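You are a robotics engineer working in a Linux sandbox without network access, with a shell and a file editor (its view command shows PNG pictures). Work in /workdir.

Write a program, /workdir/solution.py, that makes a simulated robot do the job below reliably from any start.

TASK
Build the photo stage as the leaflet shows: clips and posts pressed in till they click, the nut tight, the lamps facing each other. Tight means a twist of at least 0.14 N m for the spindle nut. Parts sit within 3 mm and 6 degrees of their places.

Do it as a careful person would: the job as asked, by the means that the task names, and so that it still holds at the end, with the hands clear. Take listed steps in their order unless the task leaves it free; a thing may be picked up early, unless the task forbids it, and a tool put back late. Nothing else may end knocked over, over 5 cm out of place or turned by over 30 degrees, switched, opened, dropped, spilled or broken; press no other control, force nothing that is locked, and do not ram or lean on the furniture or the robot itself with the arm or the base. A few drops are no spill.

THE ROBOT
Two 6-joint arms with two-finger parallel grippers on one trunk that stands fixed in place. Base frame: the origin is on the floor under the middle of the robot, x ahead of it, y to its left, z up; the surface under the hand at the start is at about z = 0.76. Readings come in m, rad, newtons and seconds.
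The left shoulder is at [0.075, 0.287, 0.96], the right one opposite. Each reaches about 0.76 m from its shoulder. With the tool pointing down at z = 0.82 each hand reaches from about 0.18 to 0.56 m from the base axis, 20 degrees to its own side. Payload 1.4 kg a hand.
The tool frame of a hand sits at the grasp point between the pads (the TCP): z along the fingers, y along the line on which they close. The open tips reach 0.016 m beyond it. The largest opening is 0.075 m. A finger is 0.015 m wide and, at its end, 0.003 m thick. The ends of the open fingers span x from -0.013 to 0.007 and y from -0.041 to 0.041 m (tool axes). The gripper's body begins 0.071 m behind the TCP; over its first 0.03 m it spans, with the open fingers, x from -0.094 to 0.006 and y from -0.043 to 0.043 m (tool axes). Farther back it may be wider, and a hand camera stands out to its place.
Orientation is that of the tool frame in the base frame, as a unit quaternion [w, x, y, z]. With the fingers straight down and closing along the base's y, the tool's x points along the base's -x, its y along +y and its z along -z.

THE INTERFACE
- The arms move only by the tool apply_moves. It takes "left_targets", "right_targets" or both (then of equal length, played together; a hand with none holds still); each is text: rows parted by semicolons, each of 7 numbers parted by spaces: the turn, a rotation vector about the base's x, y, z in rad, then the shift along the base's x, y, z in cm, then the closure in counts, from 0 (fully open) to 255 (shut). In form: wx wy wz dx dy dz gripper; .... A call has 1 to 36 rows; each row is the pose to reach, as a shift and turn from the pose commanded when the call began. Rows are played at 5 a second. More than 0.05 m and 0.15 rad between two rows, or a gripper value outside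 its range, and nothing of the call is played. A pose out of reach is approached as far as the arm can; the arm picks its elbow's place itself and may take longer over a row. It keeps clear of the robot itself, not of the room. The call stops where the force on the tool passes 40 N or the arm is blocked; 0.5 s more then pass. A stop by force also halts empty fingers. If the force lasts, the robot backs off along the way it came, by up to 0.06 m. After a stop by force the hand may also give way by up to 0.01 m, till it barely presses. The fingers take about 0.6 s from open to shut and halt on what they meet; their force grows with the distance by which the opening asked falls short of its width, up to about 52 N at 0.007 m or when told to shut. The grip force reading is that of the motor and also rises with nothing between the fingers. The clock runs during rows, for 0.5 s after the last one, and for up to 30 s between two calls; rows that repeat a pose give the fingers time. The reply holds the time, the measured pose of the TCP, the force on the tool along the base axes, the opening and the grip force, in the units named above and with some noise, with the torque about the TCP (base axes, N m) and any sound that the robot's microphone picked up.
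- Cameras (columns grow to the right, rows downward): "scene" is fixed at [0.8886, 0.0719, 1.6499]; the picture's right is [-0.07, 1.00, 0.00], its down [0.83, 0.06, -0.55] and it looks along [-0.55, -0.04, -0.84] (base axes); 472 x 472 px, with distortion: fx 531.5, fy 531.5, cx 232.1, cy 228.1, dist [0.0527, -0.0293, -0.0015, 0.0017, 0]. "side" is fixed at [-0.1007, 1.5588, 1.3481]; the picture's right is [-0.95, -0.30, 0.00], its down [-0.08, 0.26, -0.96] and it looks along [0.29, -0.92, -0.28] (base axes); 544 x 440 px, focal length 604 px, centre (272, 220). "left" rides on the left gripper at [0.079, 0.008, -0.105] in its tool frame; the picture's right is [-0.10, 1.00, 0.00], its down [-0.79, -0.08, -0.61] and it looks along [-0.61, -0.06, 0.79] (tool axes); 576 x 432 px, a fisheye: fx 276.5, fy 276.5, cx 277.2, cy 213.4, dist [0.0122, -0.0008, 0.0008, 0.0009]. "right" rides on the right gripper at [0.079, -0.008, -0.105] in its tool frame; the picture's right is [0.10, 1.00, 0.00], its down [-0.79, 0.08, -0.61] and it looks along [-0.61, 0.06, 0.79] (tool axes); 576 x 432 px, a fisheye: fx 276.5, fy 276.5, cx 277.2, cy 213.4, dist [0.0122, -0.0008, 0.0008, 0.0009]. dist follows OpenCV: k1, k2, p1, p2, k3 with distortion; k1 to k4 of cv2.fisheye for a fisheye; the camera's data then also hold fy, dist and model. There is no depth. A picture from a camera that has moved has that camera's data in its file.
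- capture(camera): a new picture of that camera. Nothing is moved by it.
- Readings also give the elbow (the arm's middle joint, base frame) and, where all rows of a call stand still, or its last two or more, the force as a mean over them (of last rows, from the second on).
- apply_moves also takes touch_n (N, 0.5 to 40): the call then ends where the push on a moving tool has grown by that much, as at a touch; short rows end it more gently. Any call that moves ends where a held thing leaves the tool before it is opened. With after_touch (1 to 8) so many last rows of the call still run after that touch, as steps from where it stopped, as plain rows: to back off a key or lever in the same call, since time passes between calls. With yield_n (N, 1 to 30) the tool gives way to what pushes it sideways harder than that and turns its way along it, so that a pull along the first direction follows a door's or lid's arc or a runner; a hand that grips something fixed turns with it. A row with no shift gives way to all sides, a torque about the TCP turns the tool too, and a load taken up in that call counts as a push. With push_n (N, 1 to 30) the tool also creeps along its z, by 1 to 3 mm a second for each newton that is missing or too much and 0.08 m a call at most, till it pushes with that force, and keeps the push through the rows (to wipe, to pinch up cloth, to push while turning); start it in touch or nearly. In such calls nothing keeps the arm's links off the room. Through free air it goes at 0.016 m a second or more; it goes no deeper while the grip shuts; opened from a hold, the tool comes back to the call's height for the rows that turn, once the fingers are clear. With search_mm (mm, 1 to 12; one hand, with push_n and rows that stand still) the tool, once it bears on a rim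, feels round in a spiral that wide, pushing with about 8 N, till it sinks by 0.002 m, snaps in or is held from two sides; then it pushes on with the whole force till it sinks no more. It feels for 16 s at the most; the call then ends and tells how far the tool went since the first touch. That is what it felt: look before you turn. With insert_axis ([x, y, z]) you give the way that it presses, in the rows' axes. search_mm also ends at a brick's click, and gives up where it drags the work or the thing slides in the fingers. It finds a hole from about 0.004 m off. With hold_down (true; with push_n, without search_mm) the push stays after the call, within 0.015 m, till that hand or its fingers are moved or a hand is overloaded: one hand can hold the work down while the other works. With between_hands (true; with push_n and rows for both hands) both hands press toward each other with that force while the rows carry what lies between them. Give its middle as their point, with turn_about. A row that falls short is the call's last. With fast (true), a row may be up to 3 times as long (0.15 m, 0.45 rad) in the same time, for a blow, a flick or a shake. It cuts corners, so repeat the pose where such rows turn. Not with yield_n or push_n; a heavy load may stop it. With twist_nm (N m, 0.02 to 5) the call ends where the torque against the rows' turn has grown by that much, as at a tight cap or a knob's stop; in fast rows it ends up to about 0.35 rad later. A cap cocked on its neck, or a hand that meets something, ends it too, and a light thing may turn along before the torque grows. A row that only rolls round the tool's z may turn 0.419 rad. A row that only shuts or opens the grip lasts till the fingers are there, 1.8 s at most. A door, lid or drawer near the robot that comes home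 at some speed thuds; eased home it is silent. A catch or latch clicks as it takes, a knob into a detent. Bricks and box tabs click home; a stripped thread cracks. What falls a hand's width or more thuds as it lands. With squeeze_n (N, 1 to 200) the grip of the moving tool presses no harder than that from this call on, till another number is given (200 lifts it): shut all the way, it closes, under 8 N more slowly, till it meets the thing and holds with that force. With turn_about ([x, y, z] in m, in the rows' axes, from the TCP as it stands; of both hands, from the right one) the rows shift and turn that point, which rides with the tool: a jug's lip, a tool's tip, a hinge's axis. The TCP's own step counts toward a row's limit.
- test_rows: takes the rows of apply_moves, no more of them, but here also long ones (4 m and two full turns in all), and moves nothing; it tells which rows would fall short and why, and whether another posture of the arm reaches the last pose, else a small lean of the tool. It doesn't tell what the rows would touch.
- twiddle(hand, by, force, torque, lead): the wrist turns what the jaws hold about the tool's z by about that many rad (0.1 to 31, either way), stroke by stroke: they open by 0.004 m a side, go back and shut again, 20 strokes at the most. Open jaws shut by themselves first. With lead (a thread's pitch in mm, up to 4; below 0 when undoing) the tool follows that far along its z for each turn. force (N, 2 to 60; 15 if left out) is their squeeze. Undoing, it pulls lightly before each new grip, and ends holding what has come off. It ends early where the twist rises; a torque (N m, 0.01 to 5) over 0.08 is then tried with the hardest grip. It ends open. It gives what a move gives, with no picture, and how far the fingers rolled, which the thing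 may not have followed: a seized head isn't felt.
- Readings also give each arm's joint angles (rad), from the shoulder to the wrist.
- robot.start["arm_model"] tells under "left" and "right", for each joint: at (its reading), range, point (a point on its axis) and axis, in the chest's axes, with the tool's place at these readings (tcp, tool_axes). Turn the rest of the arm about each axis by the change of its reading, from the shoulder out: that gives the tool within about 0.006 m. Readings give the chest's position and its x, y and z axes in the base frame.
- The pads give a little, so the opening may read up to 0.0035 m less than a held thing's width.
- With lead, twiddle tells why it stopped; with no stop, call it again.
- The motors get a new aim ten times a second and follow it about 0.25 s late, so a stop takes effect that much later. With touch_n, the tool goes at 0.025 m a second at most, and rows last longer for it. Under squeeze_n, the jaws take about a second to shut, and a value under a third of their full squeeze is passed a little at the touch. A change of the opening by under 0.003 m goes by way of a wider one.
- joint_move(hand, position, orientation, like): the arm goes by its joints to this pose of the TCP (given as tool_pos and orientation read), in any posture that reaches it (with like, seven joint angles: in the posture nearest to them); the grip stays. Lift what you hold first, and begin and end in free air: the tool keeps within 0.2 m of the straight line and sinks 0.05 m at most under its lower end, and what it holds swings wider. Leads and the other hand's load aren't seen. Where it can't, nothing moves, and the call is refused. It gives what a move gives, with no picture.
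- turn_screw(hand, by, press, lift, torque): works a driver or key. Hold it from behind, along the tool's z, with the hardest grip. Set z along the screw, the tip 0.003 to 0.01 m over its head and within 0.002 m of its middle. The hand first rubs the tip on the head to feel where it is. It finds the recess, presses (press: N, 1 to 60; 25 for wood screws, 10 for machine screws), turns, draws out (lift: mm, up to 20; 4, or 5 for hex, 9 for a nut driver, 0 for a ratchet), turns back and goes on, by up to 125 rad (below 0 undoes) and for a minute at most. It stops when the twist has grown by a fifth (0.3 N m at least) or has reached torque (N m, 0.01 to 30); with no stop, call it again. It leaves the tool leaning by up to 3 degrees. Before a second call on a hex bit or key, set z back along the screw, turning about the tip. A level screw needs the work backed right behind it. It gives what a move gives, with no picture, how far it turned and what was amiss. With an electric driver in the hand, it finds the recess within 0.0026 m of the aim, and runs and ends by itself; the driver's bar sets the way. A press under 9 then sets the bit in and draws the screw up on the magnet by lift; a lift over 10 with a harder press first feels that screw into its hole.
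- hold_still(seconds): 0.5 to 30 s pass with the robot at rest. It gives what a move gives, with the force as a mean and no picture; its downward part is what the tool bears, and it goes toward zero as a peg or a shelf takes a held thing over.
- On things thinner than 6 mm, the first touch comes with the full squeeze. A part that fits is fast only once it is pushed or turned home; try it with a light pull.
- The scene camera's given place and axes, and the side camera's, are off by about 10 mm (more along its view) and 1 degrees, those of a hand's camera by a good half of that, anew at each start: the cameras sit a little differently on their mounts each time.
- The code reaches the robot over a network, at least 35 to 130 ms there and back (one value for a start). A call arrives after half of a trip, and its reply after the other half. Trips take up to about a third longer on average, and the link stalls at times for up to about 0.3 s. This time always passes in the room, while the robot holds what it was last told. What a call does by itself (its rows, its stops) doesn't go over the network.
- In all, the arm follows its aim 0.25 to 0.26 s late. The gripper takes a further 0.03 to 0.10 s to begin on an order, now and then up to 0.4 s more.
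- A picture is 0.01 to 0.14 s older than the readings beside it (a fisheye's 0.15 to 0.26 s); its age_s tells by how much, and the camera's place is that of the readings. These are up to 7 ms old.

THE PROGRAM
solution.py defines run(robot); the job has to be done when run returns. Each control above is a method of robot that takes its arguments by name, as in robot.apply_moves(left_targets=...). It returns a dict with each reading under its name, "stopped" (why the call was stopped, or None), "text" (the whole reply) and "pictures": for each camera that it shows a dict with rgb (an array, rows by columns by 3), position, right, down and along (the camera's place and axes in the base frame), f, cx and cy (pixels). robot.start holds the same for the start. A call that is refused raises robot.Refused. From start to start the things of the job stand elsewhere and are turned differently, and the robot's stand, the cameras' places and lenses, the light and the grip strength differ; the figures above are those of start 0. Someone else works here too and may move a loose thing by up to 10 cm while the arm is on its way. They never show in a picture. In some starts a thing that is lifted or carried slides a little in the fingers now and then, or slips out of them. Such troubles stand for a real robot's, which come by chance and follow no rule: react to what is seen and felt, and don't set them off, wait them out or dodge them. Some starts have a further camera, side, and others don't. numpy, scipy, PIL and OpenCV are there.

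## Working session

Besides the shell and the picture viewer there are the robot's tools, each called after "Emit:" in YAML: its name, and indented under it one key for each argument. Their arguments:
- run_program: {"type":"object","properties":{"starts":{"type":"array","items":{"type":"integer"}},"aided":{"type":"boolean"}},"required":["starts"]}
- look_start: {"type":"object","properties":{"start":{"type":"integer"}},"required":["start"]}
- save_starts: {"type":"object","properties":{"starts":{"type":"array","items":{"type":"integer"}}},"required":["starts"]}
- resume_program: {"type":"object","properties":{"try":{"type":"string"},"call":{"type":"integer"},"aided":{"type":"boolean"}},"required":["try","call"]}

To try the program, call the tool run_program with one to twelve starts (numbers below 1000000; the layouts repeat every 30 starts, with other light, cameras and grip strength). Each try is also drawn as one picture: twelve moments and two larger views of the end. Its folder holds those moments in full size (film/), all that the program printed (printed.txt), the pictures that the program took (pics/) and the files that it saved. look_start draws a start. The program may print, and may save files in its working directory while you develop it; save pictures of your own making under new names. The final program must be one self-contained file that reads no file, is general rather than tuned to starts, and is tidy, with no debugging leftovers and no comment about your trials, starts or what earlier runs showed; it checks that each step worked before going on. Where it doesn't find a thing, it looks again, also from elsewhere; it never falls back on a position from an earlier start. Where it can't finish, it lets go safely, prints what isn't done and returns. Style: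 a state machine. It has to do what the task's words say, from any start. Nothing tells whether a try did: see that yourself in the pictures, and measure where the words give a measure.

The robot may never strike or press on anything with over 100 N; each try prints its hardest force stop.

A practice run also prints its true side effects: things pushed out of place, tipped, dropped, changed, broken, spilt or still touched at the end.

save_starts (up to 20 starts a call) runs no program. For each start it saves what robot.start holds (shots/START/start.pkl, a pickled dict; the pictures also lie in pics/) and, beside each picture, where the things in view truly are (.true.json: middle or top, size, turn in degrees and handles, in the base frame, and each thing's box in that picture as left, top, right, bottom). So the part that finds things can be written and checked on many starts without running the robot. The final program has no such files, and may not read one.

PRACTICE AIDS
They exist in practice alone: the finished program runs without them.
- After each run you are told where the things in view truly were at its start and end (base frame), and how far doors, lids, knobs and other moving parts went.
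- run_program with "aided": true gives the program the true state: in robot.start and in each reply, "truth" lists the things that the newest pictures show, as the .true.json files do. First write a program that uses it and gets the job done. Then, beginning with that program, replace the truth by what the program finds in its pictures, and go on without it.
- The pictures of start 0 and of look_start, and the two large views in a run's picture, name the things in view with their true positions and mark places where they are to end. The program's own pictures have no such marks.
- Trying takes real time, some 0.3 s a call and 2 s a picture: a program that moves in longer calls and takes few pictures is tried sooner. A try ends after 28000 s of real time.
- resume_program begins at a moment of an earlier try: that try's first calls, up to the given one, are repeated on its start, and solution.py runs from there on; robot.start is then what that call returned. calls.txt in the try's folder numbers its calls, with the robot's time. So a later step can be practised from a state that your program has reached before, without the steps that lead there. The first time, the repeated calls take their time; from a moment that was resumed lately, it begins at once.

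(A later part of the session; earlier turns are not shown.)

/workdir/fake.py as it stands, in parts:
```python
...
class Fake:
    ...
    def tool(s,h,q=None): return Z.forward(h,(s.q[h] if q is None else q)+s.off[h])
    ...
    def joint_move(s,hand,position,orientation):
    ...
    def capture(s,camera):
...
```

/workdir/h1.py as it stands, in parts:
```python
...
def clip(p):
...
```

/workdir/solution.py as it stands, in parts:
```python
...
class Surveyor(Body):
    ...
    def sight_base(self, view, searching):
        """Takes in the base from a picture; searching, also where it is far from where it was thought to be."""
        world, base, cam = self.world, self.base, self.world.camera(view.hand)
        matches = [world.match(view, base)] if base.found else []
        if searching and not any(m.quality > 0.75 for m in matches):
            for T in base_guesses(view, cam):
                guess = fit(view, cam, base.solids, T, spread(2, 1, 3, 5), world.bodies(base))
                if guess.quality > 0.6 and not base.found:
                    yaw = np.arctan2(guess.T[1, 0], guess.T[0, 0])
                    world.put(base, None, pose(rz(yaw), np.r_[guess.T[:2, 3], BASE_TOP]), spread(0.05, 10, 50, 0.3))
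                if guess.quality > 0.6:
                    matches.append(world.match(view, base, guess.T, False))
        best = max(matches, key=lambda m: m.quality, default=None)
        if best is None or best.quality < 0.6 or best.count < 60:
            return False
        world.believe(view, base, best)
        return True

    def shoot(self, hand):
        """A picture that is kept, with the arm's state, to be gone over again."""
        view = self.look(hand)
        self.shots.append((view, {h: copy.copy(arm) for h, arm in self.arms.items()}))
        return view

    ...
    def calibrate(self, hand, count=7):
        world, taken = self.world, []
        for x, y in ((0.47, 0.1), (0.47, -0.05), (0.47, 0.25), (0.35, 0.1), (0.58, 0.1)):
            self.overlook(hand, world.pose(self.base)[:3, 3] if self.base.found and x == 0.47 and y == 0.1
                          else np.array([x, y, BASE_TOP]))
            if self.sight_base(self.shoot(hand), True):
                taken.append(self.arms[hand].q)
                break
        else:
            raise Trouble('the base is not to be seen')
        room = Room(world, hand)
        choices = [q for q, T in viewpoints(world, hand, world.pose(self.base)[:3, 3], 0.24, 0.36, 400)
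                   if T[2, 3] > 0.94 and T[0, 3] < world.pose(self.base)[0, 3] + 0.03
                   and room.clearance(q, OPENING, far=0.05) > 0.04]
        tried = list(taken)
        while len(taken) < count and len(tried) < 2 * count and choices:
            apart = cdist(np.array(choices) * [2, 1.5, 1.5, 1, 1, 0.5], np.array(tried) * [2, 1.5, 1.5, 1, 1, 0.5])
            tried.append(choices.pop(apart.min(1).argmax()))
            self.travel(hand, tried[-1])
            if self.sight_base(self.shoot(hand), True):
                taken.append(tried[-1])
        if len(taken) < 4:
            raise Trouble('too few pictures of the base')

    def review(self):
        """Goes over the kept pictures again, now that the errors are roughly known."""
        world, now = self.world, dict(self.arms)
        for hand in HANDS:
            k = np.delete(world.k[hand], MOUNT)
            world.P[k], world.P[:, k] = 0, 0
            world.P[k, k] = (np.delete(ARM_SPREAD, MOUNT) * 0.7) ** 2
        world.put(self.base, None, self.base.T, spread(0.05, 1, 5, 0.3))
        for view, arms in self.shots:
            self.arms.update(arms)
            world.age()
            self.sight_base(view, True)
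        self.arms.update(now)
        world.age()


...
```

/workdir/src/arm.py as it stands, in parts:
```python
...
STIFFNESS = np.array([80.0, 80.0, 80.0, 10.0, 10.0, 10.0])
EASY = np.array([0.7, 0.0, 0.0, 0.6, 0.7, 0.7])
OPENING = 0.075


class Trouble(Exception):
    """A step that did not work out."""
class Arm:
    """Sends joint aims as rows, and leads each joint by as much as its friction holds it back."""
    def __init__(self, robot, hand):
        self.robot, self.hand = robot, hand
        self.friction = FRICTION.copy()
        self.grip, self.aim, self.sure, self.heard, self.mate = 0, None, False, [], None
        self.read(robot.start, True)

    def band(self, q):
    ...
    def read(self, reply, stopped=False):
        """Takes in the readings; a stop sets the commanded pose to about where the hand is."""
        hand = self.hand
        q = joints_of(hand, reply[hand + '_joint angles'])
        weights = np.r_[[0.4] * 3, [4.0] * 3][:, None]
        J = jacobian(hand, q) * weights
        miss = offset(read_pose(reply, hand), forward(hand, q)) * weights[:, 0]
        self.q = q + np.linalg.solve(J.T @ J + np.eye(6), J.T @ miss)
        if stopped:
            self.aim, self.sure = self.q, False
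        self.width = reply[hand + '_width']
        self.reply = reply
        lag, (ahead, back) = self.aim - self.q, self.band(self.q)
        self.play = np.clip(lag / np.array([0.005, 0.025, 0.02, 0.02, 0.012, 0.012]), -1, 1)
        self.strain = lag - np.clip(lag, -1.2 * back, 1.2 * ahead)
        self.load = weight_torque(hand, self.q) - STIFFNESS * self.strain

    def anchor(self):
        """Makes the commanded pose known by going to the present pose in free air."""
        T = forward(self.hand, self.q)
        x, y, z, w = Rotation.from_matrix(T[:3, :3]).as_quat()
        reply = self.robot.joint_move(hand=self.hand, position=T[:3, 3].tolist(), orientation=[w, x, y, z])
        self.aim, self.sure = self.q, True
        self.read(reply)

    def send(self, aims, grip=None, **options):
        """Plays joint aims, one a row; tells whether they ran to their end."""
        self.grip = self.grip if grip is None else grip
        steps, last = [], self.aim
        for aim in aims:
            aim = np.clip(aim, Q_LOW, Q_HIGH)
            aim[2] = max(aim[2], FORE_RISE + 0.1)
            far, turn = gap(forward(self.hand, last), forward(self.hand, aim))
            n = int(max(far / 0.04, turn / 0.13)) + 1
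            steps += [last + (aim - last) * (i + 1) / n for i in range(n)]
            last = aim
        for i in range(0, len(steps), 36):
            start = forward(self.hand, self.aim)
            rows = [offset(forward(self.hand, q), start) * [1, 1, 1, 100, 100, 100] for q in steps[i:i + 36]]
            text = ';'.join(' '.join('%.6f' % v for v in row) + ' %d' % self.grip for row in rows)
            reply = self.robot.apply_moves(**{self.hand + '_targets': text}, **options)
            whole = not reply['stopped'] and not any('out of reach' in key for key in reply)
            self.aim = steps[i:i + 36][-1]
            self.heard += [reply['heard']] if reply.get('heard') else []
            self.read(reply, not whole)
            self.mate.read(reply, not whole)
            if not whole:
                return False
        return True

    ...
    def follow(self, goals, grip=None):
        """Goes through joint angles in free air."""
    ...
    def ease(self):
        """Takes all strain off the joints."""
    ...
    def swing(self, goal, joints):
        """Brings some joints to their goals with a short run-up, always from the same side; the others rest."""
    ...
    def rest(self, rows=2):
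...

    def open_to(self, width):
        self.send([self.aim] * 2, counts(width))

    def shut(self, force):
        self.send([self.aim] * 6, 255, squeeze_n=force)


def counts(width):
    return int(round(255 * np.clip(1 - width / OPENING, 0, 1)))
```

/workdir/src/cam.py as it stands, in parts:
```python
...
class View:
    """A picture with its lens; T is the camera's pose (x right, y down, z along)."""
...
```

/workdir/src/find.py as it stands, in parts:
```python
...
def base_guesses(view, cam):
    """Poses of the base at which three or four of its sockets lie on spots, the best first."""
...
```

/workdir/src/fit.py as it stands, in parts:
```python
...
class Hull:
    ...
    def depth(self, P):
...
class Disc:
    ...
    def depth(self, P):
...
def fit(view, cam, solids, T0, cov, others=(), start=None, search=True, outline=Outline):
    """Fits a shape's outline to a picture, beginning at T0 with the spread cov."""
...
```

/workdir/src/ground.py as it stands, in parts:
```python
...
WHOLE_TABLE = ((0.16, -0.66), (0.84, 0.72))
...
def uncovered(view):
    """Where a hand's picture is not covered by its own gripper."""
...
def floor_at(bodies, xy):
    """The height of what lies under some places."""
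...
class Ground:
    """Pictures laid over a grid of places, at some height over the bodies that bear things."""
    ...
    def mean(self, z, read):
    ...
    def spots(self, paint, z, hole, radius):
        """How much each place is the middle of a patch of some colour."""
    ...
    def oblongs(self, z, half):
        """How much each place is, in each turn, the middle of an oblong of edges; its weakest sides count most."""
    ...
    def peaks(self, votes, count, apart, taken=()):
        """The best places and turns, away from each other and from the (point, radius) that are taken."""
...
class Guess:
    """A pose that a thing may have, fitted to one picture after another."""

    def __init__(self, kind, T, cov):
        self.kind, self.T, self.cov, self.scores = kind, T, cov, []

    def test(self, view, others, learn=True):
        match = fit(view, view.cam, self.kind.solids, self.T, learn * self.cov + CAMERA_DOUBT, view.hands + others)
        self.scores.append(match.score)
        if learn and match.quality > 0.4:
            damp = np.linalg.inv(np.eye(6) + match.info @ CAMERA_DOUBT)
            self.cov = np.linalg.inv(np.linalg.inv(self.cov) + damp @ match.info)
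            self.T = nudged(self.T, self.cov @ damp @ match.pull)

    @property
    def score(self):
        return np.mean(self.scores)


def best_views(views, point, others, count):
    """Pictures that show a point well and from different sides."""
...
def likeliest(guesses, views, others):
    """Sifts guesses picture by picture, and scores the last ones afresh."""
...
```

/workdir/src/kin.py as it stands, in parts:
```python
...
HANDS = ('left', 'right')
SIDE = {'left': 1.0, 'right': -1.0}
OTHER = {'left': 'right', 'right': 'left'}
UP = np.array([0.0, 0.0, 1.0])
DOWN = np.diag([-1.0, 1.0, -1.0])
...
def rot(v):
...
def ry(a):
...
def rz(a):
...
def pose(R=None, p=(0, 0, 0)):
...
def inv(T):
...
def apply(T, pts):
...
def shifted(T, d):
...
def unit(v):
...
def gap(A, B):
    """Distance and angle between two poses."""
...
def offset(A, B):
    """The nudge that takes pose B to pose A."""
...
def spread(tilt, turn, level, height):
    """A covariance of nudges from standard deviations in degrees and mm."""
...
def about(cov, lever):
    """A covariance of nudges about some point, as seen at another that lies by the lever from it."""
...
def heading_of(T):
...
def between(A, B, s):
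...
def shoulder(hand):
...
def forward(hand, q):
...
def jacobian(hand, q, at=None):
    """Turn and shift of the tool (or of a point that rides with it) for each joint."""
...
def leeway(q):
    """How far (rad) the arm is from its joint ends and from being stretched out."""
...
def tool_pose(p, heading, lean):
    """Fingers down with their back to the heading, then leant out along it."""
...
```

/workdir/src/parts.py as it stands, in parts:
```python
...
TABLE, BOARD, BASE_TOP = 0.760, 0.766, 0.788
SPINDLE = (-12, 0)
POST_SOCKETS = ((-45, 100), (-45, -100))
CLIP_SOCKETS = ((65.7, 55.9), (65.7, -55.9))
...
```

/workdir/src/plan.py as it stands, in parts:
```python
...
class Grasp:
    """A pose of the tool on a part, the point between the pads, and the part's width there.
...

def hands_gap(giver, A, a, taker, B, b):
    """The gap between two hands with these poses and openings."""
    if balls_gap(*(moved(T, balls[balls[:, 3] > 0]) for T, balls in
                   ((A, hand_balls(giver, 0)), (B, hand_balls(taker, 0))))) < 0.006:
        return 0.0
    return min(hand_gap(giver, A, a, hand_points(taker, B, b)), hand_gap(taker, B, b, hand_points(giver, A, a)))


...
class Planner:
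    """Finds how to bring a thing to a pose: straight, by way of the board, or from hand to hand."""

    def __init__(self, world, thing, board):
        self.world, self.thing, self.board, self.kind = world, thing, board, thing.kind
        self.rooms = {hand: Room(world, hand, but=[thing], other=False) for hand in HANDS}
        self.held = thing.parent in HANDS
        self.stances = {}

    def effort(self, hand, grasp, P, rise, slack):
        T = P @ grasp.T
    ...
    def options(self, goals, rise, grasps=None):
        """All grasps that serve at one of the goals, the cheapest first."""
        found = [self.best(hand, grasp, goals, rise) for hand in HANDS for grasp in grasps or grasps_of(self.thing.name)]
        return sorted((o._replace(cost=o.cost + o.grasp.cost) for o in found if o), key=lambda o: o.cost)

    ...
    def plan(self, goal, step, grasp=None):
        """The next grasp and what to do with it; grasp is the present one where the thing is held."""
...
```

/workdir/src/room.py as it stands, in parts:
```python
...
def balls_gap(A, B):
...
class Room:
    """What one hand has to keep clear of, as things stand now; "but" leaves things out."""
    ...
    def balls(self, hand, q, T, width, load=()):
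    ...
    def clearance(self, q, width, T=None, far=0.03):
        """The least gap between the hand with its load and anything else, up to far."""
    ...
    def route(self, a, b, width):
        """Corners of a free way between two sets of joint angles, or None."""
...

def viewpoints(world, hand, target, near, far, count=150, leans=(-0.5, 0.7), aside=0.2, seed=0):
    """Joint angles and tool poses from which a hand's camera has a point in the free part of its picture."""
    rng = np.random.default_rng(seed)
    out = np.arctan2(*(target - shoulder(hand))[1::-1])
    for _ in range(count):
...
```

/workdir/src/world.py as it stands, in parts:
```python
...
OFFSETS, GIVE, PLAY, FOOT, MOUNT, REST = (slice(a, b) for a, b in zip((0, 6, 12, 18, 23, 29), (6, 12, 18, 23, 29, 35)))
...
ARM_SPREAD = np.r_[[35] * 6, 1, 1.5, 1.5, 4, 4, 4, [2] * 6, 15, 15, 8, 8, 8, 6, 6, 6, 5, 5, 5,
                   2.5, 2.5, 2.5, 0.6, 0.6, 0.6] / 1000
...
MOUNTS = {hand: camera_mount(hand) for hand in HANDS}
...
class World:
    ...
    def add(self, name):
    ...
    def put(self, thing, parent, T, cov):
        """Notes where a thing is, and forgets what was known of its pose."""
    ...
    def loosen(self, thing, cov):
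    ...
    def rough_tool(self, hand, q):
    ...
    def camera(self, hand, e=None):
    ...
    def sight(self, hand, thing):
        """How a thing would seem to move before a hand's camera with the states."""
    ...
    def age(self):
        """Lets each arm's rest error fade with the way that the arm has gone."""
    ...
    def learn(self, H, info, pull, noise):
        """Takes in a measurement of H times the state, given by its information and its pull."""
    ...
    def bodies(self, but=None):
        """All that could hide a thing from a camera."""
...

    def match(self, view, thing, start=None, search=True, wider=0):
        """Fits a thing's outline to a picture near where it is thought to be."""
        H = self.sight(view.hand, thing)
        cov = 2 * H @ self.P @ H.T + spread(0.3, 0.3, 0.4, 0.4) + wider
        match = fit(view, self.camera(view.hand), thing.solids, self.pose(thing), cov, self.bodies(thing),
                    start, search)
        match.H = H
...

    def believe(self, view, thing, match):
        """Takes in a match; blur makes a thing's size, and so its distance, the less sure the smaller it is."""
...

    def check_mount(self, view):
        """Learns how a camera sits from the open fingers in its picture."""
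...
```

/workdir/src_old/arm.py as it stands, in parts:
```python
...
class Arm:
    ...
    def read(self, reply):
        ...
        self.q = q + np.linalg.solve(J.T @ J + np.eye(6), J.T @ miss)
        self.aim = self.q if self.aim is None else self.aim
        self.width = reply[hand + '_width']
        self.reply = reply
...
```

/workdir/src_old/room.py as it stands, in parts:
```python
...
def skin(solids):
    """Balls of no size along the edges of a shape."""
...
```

View /workdir/v/ov.png

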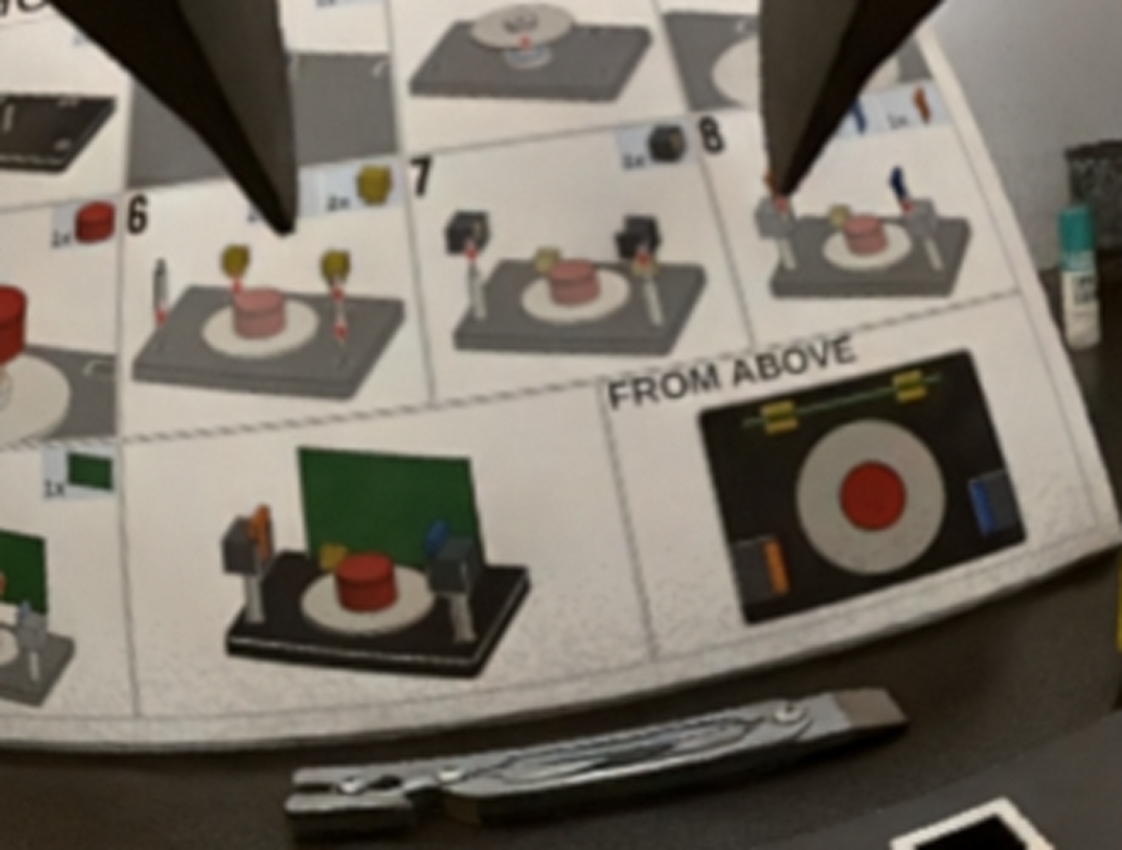

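```bash
cd /workdir; cp -r src src_bak1; python - <<'E'
import re
def sub(f,a,b,n=1):
    s=open(f).read(); assert s.count(a)>=1,(f,a); open(f,'w').write(s.replace(a,b) if n==0 else s.replace(a,b,n))
f='src/arm.py'
sub(f,"OPENING = 0.075\n","OPENING, EMPTY = 0.075, 0.0005\n")
sub(f,"self.grip, self.aim, self.sure, self.heard, self.mate = 0, None, False, [], None","self.grip, self.aim, self.heard, self.mate = 0, None, [], None")
sub(f,"            self.aim, self.sure = self.q, False\n","            self.aim = self.q\n")
sub(f,'''        """Makes the commanded pose known by going to the present pose in free air."""
        T = forward(self.hand, self.q)
        x, y, z, w = Rotation.from_matrix(T[:3, :3]).as_quat()
        reply = self.robot.joint_move(hand=self.hand, position=T[:3, 3].tolist(), orientation=[w, x, y, z])
        self.aim, self.sure = self.q, True
        self.read(reply)
''','''        """Makes the commanded pose known by asking for the present one."""
        T = forward(self.hand, self.q)
        x, y, z, w = Rotation.from_matrix(T[:3, :3]).as_quat()
        try:
            reply = self.robot.joint_move(hand=self.hand, position=T[:3, 3].tolist(), orientation=[w, x, y, z])
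        except self.robot.Refused:
            return
        self.aim = self.q
        self.take_in(reply, bool(reply['stopped']))

    def take_in(self, reply, stopped):
        self.heard += [reply['heard']] if reply.get('heard') else []
        self.read(reply, stopped)
        self.mate.read(reply, stopped)
''')
sub(f,'''            whole = not reply['stopped'] and not any('out of reach' in key for key in reply)
            self.aim = steps[i:i + 36][-1]
            self.heard += [reply['heard']] if reply.get('heard') else []
            self.read(reply, not whole)
            self.mate.read(reply, not whole)
            if not whole:
                return False
''','''            self.aim = steps[i:i + 36][-1]
            self.take_in(reply, bool(reply['stopped']))
            if reply['stopped'] or any('out of reach' in key for key in reply):
                self.anchor()
                self.mate.anchor()
                return False
''')
sub(f,'''    def open_to(self, width):
        self.send([self.aim] * 2, counts(width))

    def shut(self, force):
        self.send([self.aim] * 6, 255, squeeze_n=force)
''','''    def open_to(self, width):
        self.send([self.aim] * 2, counts(width))
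        for _ in range(2):
            if self.width < width - 0.004:
                self.rest()

    def shut(self, force):
        self.send([self.aim] * 6, 255, squeeze_n=force)
        for _ in range(3):
            width = self.width
            self.rest(1)
            if abs(self.width - width) < 0.0005:
                break

    def clicked(self):
        return any(word in sound for sound in self.heard for word in ('snap', 'click'))
''')
E
cat > src/body.py <<'E'


# ---------------------------------------------------------------- moving and looking

class Lost(Trouble):
    """A part is not where it was thought to be."""


def park_pose(hand):
    return tool_pose([0.28, 0.47 * SIDE[hand], 1.05], 0.6 * SIDE[hand], 0.4)


class Body:
    """The robot with what it knows: free moves, exact moves and pictures."""

    def __init__(self, robot):
        self.robot = robot
        self.arms = {hand: Arm(robot, hand) for hand in HANDS}
        for hand in HANDS:
            self.arms[hand].mate = self.arms[OTHER[hand]]
        self.world = World(self.arms)
        self.chance = np.random.default_rng(0)

    def load(self, hand):
        return next((t for t in self.world.things if t.found and t.parent == hand), None)

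    def lost(self, thing, how):
        """Forgets a thing but for where it was last, and gives the trouble to raise."""
        self.world.put(thing, None, self.world.pose(thing), spread(30, 30, 50, 50))
        thing.found = False
        return Lost('the %s %s' % (thing.name, how))

    def check_hold(self, hand):
        if self.load(hand) and self.arms[hand].width < EMPTY:
            raise self.lost(self.load(hand), 'has left the %s hand' % hand)

    def joints_for(self, hand, T):
        q = self.world.joints_for(hand, T)
        if leeway(q) < -0.04:
            raise Trouble('out of reach of the %s hand' % hand)
        return q

    def travel(self, hand, q, width=None, but=(), polite=True):
        """Goes to joint angles by a free way, opening to a width; politely, the other hand first makes room."""
        arm, grip = self.arms[hand], None if width is None else counts(width)
        width = max(arm.width, width or 0)
        if polite:
            self.make_room(hand, [q])
        for _ in range(3):
            way = Room(self.world, hand, but).route(arm.q, q, width)
            if way is None and polite:
                self.park(OTHER[hand])
                way = Room(self.world, hand, but).route(arm.q, q, width)
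            if way is None:
                raise Trouble('no free way for the %s hand' % hand)
            goals = []
            for a, b in zip(way, way[1:]):
                n = int(np.abs((b - a) * [0.5, 0.5, 0.45, 0.25, 0.2, 0.2]).max() / 0.026) + 2
                goals += [a + (b - a) * (0.5 - 0.5 * np.cos(np.pi * (i + 1) / n)) for i in range(n)]
            done = arm.follow(goals, grip)
            self.world.age()
            self.check_hold(hand)
            if done and np.abs(arm.strain).max() < 0.02:
                return
            if done:
                arm.anchor()
            elif self.world.tool(hand)[2, 3] < 0.95:
                self.lift(hand, 0.03)
        if np.abs(arm.q - q).max() > 0.06:
            raise Trouble('the %s hand was stopped on its way' % hand)

    def travel_to(self, hand, T, width=None, but=(), polite=True):
        self.travel(hand, self.joints_for(hand, T), width, but, polite)

    def park(self, hand):
        if gap(self.world.tool(hand), park_pose(hand))[0] > 0.05:
            self.travel_to(hand, park_pose(hand), polite=False)

    def make_room(self, hand, postures):
        """Parks the other hand if it is near any of these postures."""
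        room = Room(self.world, hand)
        if any(balls_gap(room.balls(hand, q, self.world.rough_tool(hand, q), OPENING, room.load), room.other) < 0.04
               for q in postures):
            self.park(OTHER[hand])

    def glide(self, hand, T, step=0.012):
        """Moves a tool along a straight line."""
        start = self.world.tool(hand)
        far, turn = gap(start, T)
        n = int(max(far / step, turn / 0.06)) + 2
        done = self.arms[hand].follow([self.joints_for(hand, between(start, T, 0.5 - 0.5 * np.cos(np.pi * (i + 1) / n)))
                                       for i in range(n)])
        self.world.age()
        self.check_hold(hand)
        return done

    def reach(self, hand, T, within=0.0018):
        """Glides to a pose, again if need be; gives the miss that is left."""
        for _ in range(4):
            self.glide(hand, T, 0.008)
            miss = np.linalg.norm(self.miss(hand, T, (0, 0, 0.008))[3:])
            if miss < within or np.abs(self.arms[hand].strain * STIFFNESS).max() > 2.0:
                break
        return miss

    def touch_down(self, hand, T):
        """Lowers a hand to T, where it or its load is to meet what lies under it."""
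        for beyond in (0.002, 0.005):
            self.glide(hand, shifted(T, -beyond * UP), 0.006)
            if self.miss(hand, T, (0, 0, 0.012))[5] > -0.0008:
                break

    def lift(self, hand, height):
        """Raises a tool straight up, by less where the arm is too short."""
        T = self.world.tool(hand)
        for h in np.arange(height, 0.004, -0.005):
            if leeway(self.world.joints_for(hand, shifted(T, h * UP))) > -0.02:
                return self.glide(hand, shifted(T, h * UP), 0.009)
        return self.dip(hand, -height)

    def miss(self, hand, T, point):
        """The nudge that would take a tool to the pose T, about a point that rides with it."""
        return offset(T @ pose(None, point), self.world.tool(hand) @ pose(None, point))

    def slopes(self, hand, point, q=None):
        q = (self.arms[hand].q if q is None else q) + self.world.errors[hand][OFFSETS]
        return jacobian(hand, q, apply(forward(hand, q), point))

    def foresee(self, hand, T, point):
        """The miss and the slopes that there will be once the shoulder has dipped a point to its height in T."""
        world, q = self.world, self.arms[hand].q.copy()
        start = inv(world.rough_tool(hand, q)) @ world.tool(hand) @ pose(None, point)
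        for _ in range(3):
            e, J = offset(T @ pose(None, point), world.rough_tool(hand, q) @ start), self.slopes(hand, point, q)
            q[1] += e[5] / J[5, 1]
        return e, J

    def line_up(self, hand, T, point, within, turn_matters=True):
        """Sets the other joints so that a dip of the shoulder brings the tool to T; gives the miss that is left."""
        arm = self.arms[hand]
        weights = 1 / np.array([0.025, 0.025, 0.012 if turn_matters else 0.2, within, within, within])
        arm.ease()
        for attempt in range(10):
            e, J = self.foresee(hand, T, point)
            if np.linalg.norm(e * weights) < 1.1 + 0.08 * attempt or attempt == 9:
                break
            choices = []
            for joints in itertools.product((0, 1), (1,), (0, 1), (0, 1), (0, 1), (0, 1)):
                k, dq = np.flatnonzero(joints), np.zeros(6)
                dq[k] = np.linalg.lstsq((J * weights[:, None])[:, k], e * weights, rcond=None)[0]
                cost = np.linalg.norm((J @ dq - e) * weights) + np.dot(joints, [0.7, 0, 1.0, 0.25, 0.15, 0.1])
                choices += [(cost, dq, np.array(joints, bool) & (np.arange(6) != 1))] if len(k) > 1 else []
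            _, dq, joints = min(choices, key=lambda choice: choice[0])
            sinks = -(J[5] * joints) @ dq
            if sinks > 0.002 and -self.miss(hand, T, point)[5] - sinks < 0.009:
                arm.dip(sinks / J[5, 1], 0.01)
            arm.swing(arm.q + dq, joints)
            self.check_hold(hand)
        self.world.age()
        return np.linalg.norm(e[3:])

    def dip(self, hand, depth, point=(0, 0, 0)):
        """Lowers a point on the shoulder's arc (or raises it, for a depth below zero)."""
        lever = -self.slopes(hand, point)[5, 1]
        done = self.arms[hand].dip(depth / lever, 0.003 / lever)
        self.check_hold(hand)
        return done

    def push(self, hand, point, force, travel=0.0, wiggle=0.0, rows=5):
        """Presses a point down with a force and along some way, while the wrist may wiggle it."""
        arm, J, T = self.arms[hand], self.slopes(hand, point), self.world.tool(hand)
        ends = [self.world.joints_for(hand, shifted(T, -d * UP)) for d in (0, max(travel, 0.001))]
        way = np.zeros(6) if ends[0] is None or ends[1] is None else (ends[1] - ends[0]) / max(travel, 0.001)
        ahead, back = arm.band(arm.q)
        goal = arm.q + np.where(way > 0, ahead, -back) * np.minimum(np.abs(way), 1) - J[5] * force / STIFFNESS
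        aims = []
        for i in range(1, rows + 1):
            phase, fade = i * np.pi / 3, min(1, i / 2, (rows - i) / 3)
            shake = wiggle * fade * np.array([0, 0, 0, 0.02 * np.cos(phase), 0.016 * np.sin(phase), 0.016 * np.cos(phase / 2)])
            aims.append(arm.aim + (goal - arm.aim) * min(1, i / 3) + way * travel * min(1, i / (rows - 1)) + shake)
        done = arm.send(aims)
        self.check_hold(hand)
        return done

    def look(self, hand):
        """A picture from a hand at rest, with where its camera and both hands were."""
        arm = self.arms[hand]
        for _ in range(4):
            before = arm.q
            arm.rest(1)
            if np.abs(arm.q - before).max() < 0.0025:
                break
        self.world.age()
        self.check_hold(hand)
        view = View(self.robot.capture(camera=hand)['pictures'][hand])
        view.hand = hand
        self.place(view)
        return view

    def place(self, view):
        view.cam, view.hands = self.world.camera(view.hand), self.world.bodies()[:2]
        view.free = uncovered(view)
E
```

```text
(no output)
```

```bash
cd /workdir; python - <<'E'
def sub(f,a,b):
    s=open(f).read(); assert s.count(a)==1,(f,a,s.count(a)); open(f,'w').write(s.replace(a,b))
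sub('src/world.py','''    def match(self, view, thing, start=None, search=True, wider=0):
        """Fits a thing's outline to a picture near where it is thought to be."""
        H = self.sight(view.hand, thing)
        cov = 2 * H @ self.P @ H.T + spread(0.3, 0.3, 0.4, 0.4) + wider
''','''    def match(self, view, thing, start=None, search=True, move=None):
        """Fits a thing's outline to a picture near where it is thought to be; move is a spread that it may have gone by."""
        H = self.sight(view.hand, thing)
        cov = 2 * H @ self.P @ H.T + spread(0.3, 0.3, 0.4, 0.4)
        if move is not None:
            cov += H[:, thing.k] @ move @ H[:, thing.k].T
''')
sub('src/world.py','''    def check_mount(self, view):''','''    def note_height(self, thing, host, miss):
        """Takes in that a held thing, by its touch, is higher over its host than thought."""
        H = self.slopes(lambda e: inv(self.pose(host, e)) @ self.pose(thing, e), thing, host)[5:]
        info = np.array([[1 / 0.001 ** 2]])
        self.learn(H, info, info[0] * miss, np.zeros((1, 1)))

    def check_mount(self, view):''')
sub('src/ground.py','''    """A pose that a thing may have, fitted to one picture after another."""

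    def __init__(self, kind, T, cov):
        self.kind, self.T, self.cov, self.scores = kind, T, cov, []
''','''    """A pose that a thing may have, fitted to one picture after another; an unusual pose bears a handicap."""

    def __init__(self, kind, T, cov, handicap=0.0):
        self.kind, self.T, self.cov, self.handicap, self.scores = kind, T, cov, handicap, []
''')
sub('src/ground.py',"        return np.mean(self.scores)","        return np.mean(self.scores) - self.handicap")
sub('src/plan.py','''    def __init__(self, world, thing, board):
        self.world, self.thing, self.board, self.kind = world, thing, board, thing.kind
''','''    def __init__(self, world, thing, board, whim=0):
        self.world, self.thing, self.board, self.kind = world, thing, board, thing.kind
        self.whim, self.chance = min(0.4 * whim, 1.0), np.random.default_rng(whim)
''')
sub('src/plan.py','''    """Finds how to bring a thing to a pose: straight, by way of the board, or from hand to hand."""''','''    """Finds how to bring a thing to a pose: straight, by way of the board, or from hand to hand.
    A whim above zero shakes up the costs, so that other grasps get their turn."""''')
sub('src/plan.py',"        return sorted((o._replace(cost=o.cost + o.grasp.cost) for o in found if o), key=lambda o: o.cost)",
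"        found = [o._replace(cost=o.cost + o.grasp.cost + self.whim * self.chance.uniform(0, 2)) for o in found if o]\n        return sorted(found, key=lambda o: o.cost)")
sub('src/plan.py','''def hands_gap(giver''','''def pokes_of(kind):
    """Poses in which the fingertips press on a part's top: shut, or one on each side of a clip's slot."""
    pokes, top = [], kind.skin[:, 2].max() * UP
    frames = [(np.eye(3), 0.0)] if kind.round else [(np.eye(3), 0.011), (rz(np.pi / 2), 0.0)]
    for (frame, width), lean in itertools.product(frames, np.radians(np.arange(-16, 50, 6))):
        R = frame @ ry(-lean) @ DOWN
        tip = np.array([np.clip(-R[2, 0] / 0.17, -1, 1) * 0.006, 0, 0.016])
        pokes.append(Grasp(pose(R, top - R @ tip), top, width))
    return pokes


def hands_gap(giver''')
E
cat > src/seats.py <<'E'


# ---------------------------------------------------------------- the job, as the leaflet shows it

class Step:
    """A part and its seat: the step whose part carries it (else the base), its pose there (mm, degrees),
    how far it slides in, from how high over that it is lined up, how it is made fast, and what is to be seen beside it."""

    def __init__(self, title, name, host, point, yaw, entry, hover=14, fix=None, marks=()):
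        self.title, self.name, self.host, self.fix, self.marks = title, name, host, fix, marks
        self.seat = pose(rz(np.radians(yaw)), np.array(point) / 1000)
        self.entry, self.hover, self.rise = entry / 1000, hover / 1000, (entry + hover + 10) / 1000
        self.thing, self.done, self.troubles, self.moves = None, False, 0, 0


def leaflet_steps():
    ring = Step('bearing ring', 'ring', None, SPINDLE + (0,), 0, 36.6)
    platter = Step('platter', 'platter', None, SPINDLE + (10,), 0, 26.6)
    nut = Step('spindle nut', 'nut', None, SPINDLE + (27,), 0, 9.6, fix='screw', marks=[platter])
    plinth = Step('plinth', 'plinth', None, SPINDLE + (15,), 0, 12, 24, marks=[platter])
    clips = [Step(side + ' clip', 'clip', None, at + (-11,), 90, 11, fix='click') for side, at in zip(HANDS, CLIP_SOCKETS)]
    posts = [Step(side + ' post', 'post', None, at + (-13,), 0, 13, fix='click') for side, at in zip(HANDS, POST_SOCKETS)]
    lamps = [Step(side + ' lamp', 'lamp', post, (0, 0, 73.3), -90 * SIDE[side], 11.7, marks=[post])
             for side, post in zip(HANDS, posts)]
    filters = [Step(name + ' filter', name, lamp, (13.6, 0, 2.9), 0, 33.1, marks=[lamp])
               for name, lamp in zip(('orange', 'blue'), lamps)]
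    backdrop = Step('backdrop', 'backdrop', None, (CLIP_SOCKETS[0][0], 0, 5.8), 90, 17.2, marks=clips)
    return [ring, platter, nut, plinth] + clips + posts + lamps + filters + [backdrop]
E
cat > src/survey.py <<'E'


# ---------------------------------------------------------------- getting one's bearings

class Surveyor(Body):
    """Learns the arms' errors from pictures of the base."""

    def __init__(self, robot):
        super().__init__(robot)
        self.base, self.board = self.world.add('base'), self.world.add('board')
        self.shots = []

    def calibrate_mount(self, hand):
        for lean, y in ((1.0, 0.25), (1.2, 0.4), (0.8, 0.15), (1.4, 0.3)):
            self.travel_to(hand, tool_pose([0.42, y * SIDE[hand], 1.1], 0, lean))
            if self.world.check_mount(self.look(hand)):
                return

    def sight_base(self, view, searching):
        """Takes in the base from a picture; searching, also where it is far from where it was thought to be."""
        world, base, cam = self.world, self.base, self.world.camera(view.hand)
        matches = [world.match(view, base)] if base.found else []
        if searching and not any(m.quality > 0.75 for m in matches):
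            for T in base_guesses(view, cam):
                guess = fit(view, cam, base.solids, T, spread(2, 1, 3, 5), world.bodies(base))
                if guess.quality > 0.6 and not base.found:
                    world.put(base, None, pose(rz(heading_of(guess.T)), np.r_[guess.T[:2, 3], BASE_TOP]),
                              spread(0.05, 10, 50, 0.3))
                if guess.quality > 0.6:
                    matches.append(world.match(view, base, guess.T, False))
        best = max(matches, key=lambda m: m.quality, default=None)
        if best is None or best.quality < 0.6 or best.count < 60:
            return False
        world.believe(view, base, best)
        return True

    def shoot(self, hand):
        """A picture that is kept, with the arm's state, to be gone over again."""
        view = self.look(hand)
        self.shots.append((view, {h: copy.copy(arm) for h, arm in self.arms.items()}))
        return view

    def overlook(self, hand, target, near=0.28):
        """Goes high over a place, to look down on it as steeply as may be; tells whether it could."""
        room = Room(self.world, hand, other=False)
        views = [(unit(target - (T @ MOUNTS[hand])[:3, 3])[2] + 0.1 * abs(q[5]), q)
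                 for q, T in viewpoints(self.world, hand, target, near, near + 0.09, self.chance, 500, (-0.1, 0.7))
                 if T[2, 3] > 0.95]
        for _, q in sorted(views, key=lambda view: view[0]):
            if room.clearance(q, OPENING, far=0.05) > 0.04:
                self.park(OTHER[hand])
                self.travel(hand, q, OPENING)
                return True
        return False

    def find_base(self, hand):
        """Looks down on the table here and there until the base shows."""
        places = [np.array([x, y, BASE_TOP]) for x, y in ((0.47, 0.1), (0.47, -0.05), (0.47, 0.25), (0.35, 0.1),
                                                          (0.58, 0.1), (0.45, -0.2), (0.4, 0.35))]
        for place in [self.base.T[:3, 3]] * self.base.found + places:
            if self.overlook(hand, place, 0.33) and self.sight_base(self.shoot(hand), True):
                return
        raise Trouble('the base is not to be seen')

    def calibrate(self, hand, count=7):
        """Looks at the base from postures that lie far apart."""
        self.find_base(hand)
        room, middle = Room(self.world, hand), self.base.T[:3, 3]
        choices = [q for q, T in viewpoints(self.world, hand, middle, 0.24, 0.36, self.chance, 400)
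                   if T[2, 3] > 0.94 and T[0, 3] < middle[0] + 0.03 and room.clearance(q, OPENING, far=0.05) > 0.04]
        tried, taken, scale = [self.arms[hand].q], 1, np.array([2, 1.5, 1.5, 1, 1, 0.5])
        while taken < count and len(tried) < 2 * count and choices:
            tried.append(choices.pop(cdist(choices * scale, tried * scale).min(1).argmax()))
            self.travel(hand, tried[-1])
            taken += self.sight_base(self.shoot(hand), True)
        if taken < 4:
            raise Trouble('too few pictures of the base')

    def review(self):
        """Goes over the kept pictures again, now that the errors are roughly known."""
        world, now = self.world, dict(self.arms)
        for hand in HANDS:
            k = np.delete(world.k[hand], MOUNT)
            world.P[k], world.P[:, k] = 0, 0
            world.P[k, k] = (np.delete(ARM_SPREAD, MOUNT) * 0.7) ** 2
        world.put(self.base, None, self.base.T, spread(0.05, 1, 5, 0.3))
        for searching in (True, False):
            for view, arms in self.shots:
                self.arms.update(arms)
                world.age()
                self.sight_base(view, searching)
                self.place(view)
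        self.arms.update(now)
        world.age()

    def survey(self, places):
        """Pictures from over some places, each taken by the nearer hand if it can."""
        views = []
        for place in sorted(places, key=lambda place: place[1]):
            for hand in sorted(HANDS, key=lambda hand: np.linalg.norm(shoulder(hand) - place)):
                if self.overlook(hand, place):
                    views.append(self.look(hand))
                    self.sight_base(views[-1], False)
                    self.place(views[-1])
                    break
        return views
E
python - <<'E'
def sub(f,a,b):
    s=open(f).read(); assert s.count(a)==1,(f,a,s.count(a)); open(f,'w').write(s.replace(a,b))
sub('/workdir/src/room.py',"def viewpoints(world, hand, target, near, far, count=150, leans=(-0.5, 0.7), aside=0.2, seed=0):","def viewpoints(world, hand, target, near, far, rng, count, leans=(-0.5, 0.7), aside=0.2):")
sub('/workdir/src/room.py',"    rng = np.random.default_rng(seed)\n    out =","    out =")
E
cat > src/search.py <<'E'


# ---------------------------------------------------------------- finding the kit and its parts

# kind: (paint, height of its patch, radius of the patch's hole, radius of the patch)
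PATCHES = {'ring': ('blue', 0.009, 0.0121, 0.0235), 'platter': ('white', 0.005, 0, 0.06), 'nut': ('brass', 0.008, 0, 0.013),
           'plinth': ('red', 0.02, 0, 0.027), 'clip': ('yellow', 0.012, 0, 0.015), 'orange': ('orange', 0.005, 0, 0.022),
           'blue': ('blue', 0.005, 0, 0.022)}
# kind: (height of its outline, half its length, half its width)
OBLONGS = {'lamp': (0.034, 0.018, 0.023), 'post': (0.008, 0.04, 0.007)}
# where the racks hold things, in the board's frame (mm, degrees)
RACKED = {'post': ((112, -172, 2.5, 0), (112, -208, 2.5, 0)), 'orange': ((35, -261, 0, 90),), 'blue': ((35, -197, 0, 90),),
          'backdrop': ((55, 293, 0, 0),)}
# the least score at which a guess is believed, in the order in which the kinds are looked for
LEAST = {'backdrop': 0.7, 'post': 0.4, 'orange': 0.75, 'blue': 0.75, 'platter': 0.55, 'plinth': 0.85, 'ring': 0.5,
         'clip': 0.8, 'nut': 0.7, 'lamp': 0.42, 'base': 0.4, 'board': 0.2}
# places to look at, in the board's frame
SURVEY = ((-0.1, 0.1, 0), (-0.08, 0.27, 0), (0.12, 0.24, 0), (-0.1, -0.1, 0), (-0.08, -0.28, 0), (0.12, -0.22, 0))


class Finder(Surveyor):
    """Finds the kit and its parts in pictures."""

    def standing(self, but=None):
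        return [(t.solids, self.world.pose(t)) for t in self.world.things
                if t.found and t is not but and t.parent not in HANDS]

    def bearers(self):
        return [(t.solids, self.world.pose(t)) for t in self.world.things
                if t.found and (t in (self.base, self.board) or t.parent is self.base and t.name == 'platter')]

    def occupied(self, kind, T):
        middle = apply(T, kind.middle)
        return any(s.depth(apply(inv(self.world.pose(t)), middle)) < 0.004
                   for t in self.world.things if t.found and t.kind.holds and (t.parent is None or t.kind is kind)
                   for s in t.solids)

    def find_board(self, views):
        ground, kind, others, guesses = Ground(views, WHOLE_TABLE), self.board.kind, self.standing(self.board), []
        for point, yaw, _ in ground.peaks(ground.racks(), 2, 0.04):
            T = pose(rz(yaw), np.r_[point[:2], BOARD])
            some = zip(*(best_views(views, apply(T, s.middle), others, 3) for s in kind.solids[1:4]))
            some = [view for three in some for view in three]
            slid = [Guess(kind, T @ pose(None, (0, y, 0)), spread(0.1, 1.5, 4, 0.5)) for y in np.arange(-3, 4) * 0.008]
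            guesses += [likeliest(slid, some, others)] if some else []
        best = max(guesses, key=lambda guess: guess.score, default=None)
        if best is not None and best.score > LEAST['board']:
            self.world.put(self.board, None, best.T, spread(0.1, 0.3, 1.5, 0.5))

    def in_nest(self, thing, views, seats):
        """Guesses at a thing in the racks' places and in some seats."""
        racks = [self.world.pose(self.board) @ pose(rz(np.radians(yaw)), np.array([x, y, z]) / 1000)
                 for x, y, z, yaw in RACKED.get(thing.name, ())]
        others, cov = self.standing(thing), spread(0.7 if thing.name == 'post' else 2.5, 1, 2.2, 0.7)
        nests = [(T, best_views(views, apply(T, thing.kind.middle), others, 5)) for T in racks + list(seats)]
        return [likeliest([Guess(thing.kind, T, cov)], some, others) for T, some in nests if some]

    def lying_at(self, thing, views, point, yaws=None):
        """The best guess at a thing that lies about a point in any of its ways."""
        kind, others, guesses = thing.kind, self.standing(thing), []
        for rest in kind.rests:
            period = 2 * np.pi / (len(kind.turns) if abs(rest[2, 2]) > 0.9 else 1)
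            for yaw in np.arange(0, period - 0.01, np.pi / 6) if yaws is None else yaws:
                cov = about(spread(5, 9 if yaws is None else 5, 2.5, 3), -rz(yaw) @ rest[:3, :3] @ kind.middle)
                odd = rest[2, 2] < 0.9 and thing.name in ('lamp', 'plinth')
                guesses.append(Guess(kind, pose(rz(yaw), point) @ rest, cov, 0.08 * odd))
        some = best_views(views, point + 0.012 * UP, others, 5)
        if not some:
            return None
        best = likeliest(guesses, some, others)
        leaning = Guess(kind, best.T, about(spread(14, 6, 2, 3), -best.T[:3, :3] @ kind.middle), best.handicap + 0.02)
        return max(best, likeliest([leaning], some, others), key=lambda guess: guess.score)

    def on_table(self, thing, views, area):
        """Guesses at a thing that lies somewhere in an area."""
        world, ground = self.world, Ground(views, area, self.bearers())
        if thing.name in OBLONGS:
            votes = ground.oblongs(OBLONGS[thing.name][0], OBLONGS[thing.name][1:])
        elif thing.name in PATCHES:
            votes = ground.spots(*PATCHES[thing.name])
        else:
            return []
        taken = [(apply(world.pose(t), t.kind.middle), min(0.8 * t.kind.size, 0.02)) for t in world.things
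                 if t.found and t.kind.holds]
        guesses = [self.lying_at(thing, views, point, yaw + np.arange(4) * np.pi / 2 if thing.name in OBLONGS else None)
                   for point, yaw, _ in ground.peaks(votes, 7 if thing.name in OBLONGS else 4, 0.025, taken)]
        return [guess for guess in guesses if guess]

    def settle(self, thing, guess):
        """Notes a thing as found; one that lies about flat on a level ground is taken to lie just so."""
        kind, T, cov = thing.kind, guess.T, guess.cov + spread(0.5, 1, 1.5, 1)
        for rest, turn in itertools.product(kind.rests, kind.turns):
            up = guess.T[:3, :3] @ (rest @ turn)[2, :3]
            R = rot(np.cross(up, UP)) @ guess.T[:3, :3]
            flat = pose(R, apply(guess.T, kind.middle) - R @ kind.middle)
            if up[2] > np.cos(0.07):
                points = apply(flat, kind.skin)
                floor = floor_at(self.bearers(), points[:, :2])
                clear = points[:, 2].min() - floor.max()
                if abs(clear) < 0.004 and np.mean(floor > floor.max() - 0.001) > 0.8:
                    T, cov = shifted(flat, -clear * UP), spread(0.4, 2, 2, 0.5)
                break
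        self.world.put(thing, None, T, cov)

    def find(self, name, views, area, seats=(), leniency=1.0):
        """Looks for the missing things of one kind, first where they belong and then in an area."""
        missing = [t for t in self.world.things if t.name == name and not t.found]
        for search in (lambda: self.in_nest(missing[0], views, seats), lambda: self.on_table(missing[0], views, area)):
            for guess in sorted(search() if missing else [], key=lambda guess: -guess.score):
                if missing and guess.score > leniency * LEAST[name] and not self.occupied(guess.kind, guess.T):
                    self.settle(missing.pop(0), guess)

    def find_all(self, views=(), seats=(), leniency=1.0, scatter=0.0):
        """Looks over the whole kit, for the board and for all that is missing."""
        places = SURVEY + scatter * self.chance.uniform(-1, 1, (len(SURVEY), 3)) * [1, 1, 0]
        middle = self.board.T if self.board.found else shifted(self.base.T, (BOARD - BASE_TOP) * UP)
        views = list(views) + self.survey(apply(middle, places))
        self.find_board(views)
        if not self.board.found:
            raise Trouble('the board is not to be seen')
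        for name in LEAST:
            self.find(name, views, WHOLE_TABLE, [T for kind, T in seats if kind == name], leniency)

    def seek(self, thing, seat):
        """Looks for a thing around where it was last, then all over the table, again and again."""
        last = apply(thing.T, thing.kind.middle)
        if last[2] > TABLE - 0.02:
            turns = self.chance.uniform(0, 2) + np.arange(3) * 2.1
            views = self.survey([np.r_[last[:2], BOARD] + 0.08 * rz(turn)[:, 0] for turn in turns])
            self.find(thing.name, views, (last[:2] - 0.14, last[:2] + 0.14), [seat])
        for leniency in (1.0, 0.8):
            if not thing.found:
                self.find_all((), [(thing.name, seat)], leniency, 0.06)
        if not thing.found:
            raise Trouble('the %s is not to be found' % thing.name)

    def observe(self, view, thing, move=None):
        """Takes in a thing from a picture if it shows there; by the spread move, if it clearly fits better so."""
        def shows(match):
            return match.quality >= 0.5 and match.count >= 20 and match.score > 0.7 * LEAST[thing.name]

        match = self.world.match(view, thing)
        if move is not None:
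            other = self.world.match(view, thing, move=move)
            if shows(other) and other.score > 1.1 * match.score + 0.04:
                self.world.loosen(thing, move)
                match = other
        if shows(match):
            self.world.believe(view, thing, match)
        return shows(match)

    def mistaken(self, view, thing):
        """A lamp looks much the same from all sides: turns it if it looks rather like a turned one."""
        guesses = [Guess(thing.kind, self.world.pose(thing) @ pose(rz(i * np.pi / 2)), spread(1, 4, 2, 1.5)) for i in range(4)]
        for guess in guesses:
            guess.test(view, self.standing(thing))
        best = np.argmax([guess.score + 0.07 * (i == 0) for i, guess in enumerate(guesses)])
        if best and guesses[best].score > LEAST['lamp']:
            thing.T = thing.T @ pose(rz(best * np.pi / 2))
            return True
        return False
E
```

```text
(no output)
```

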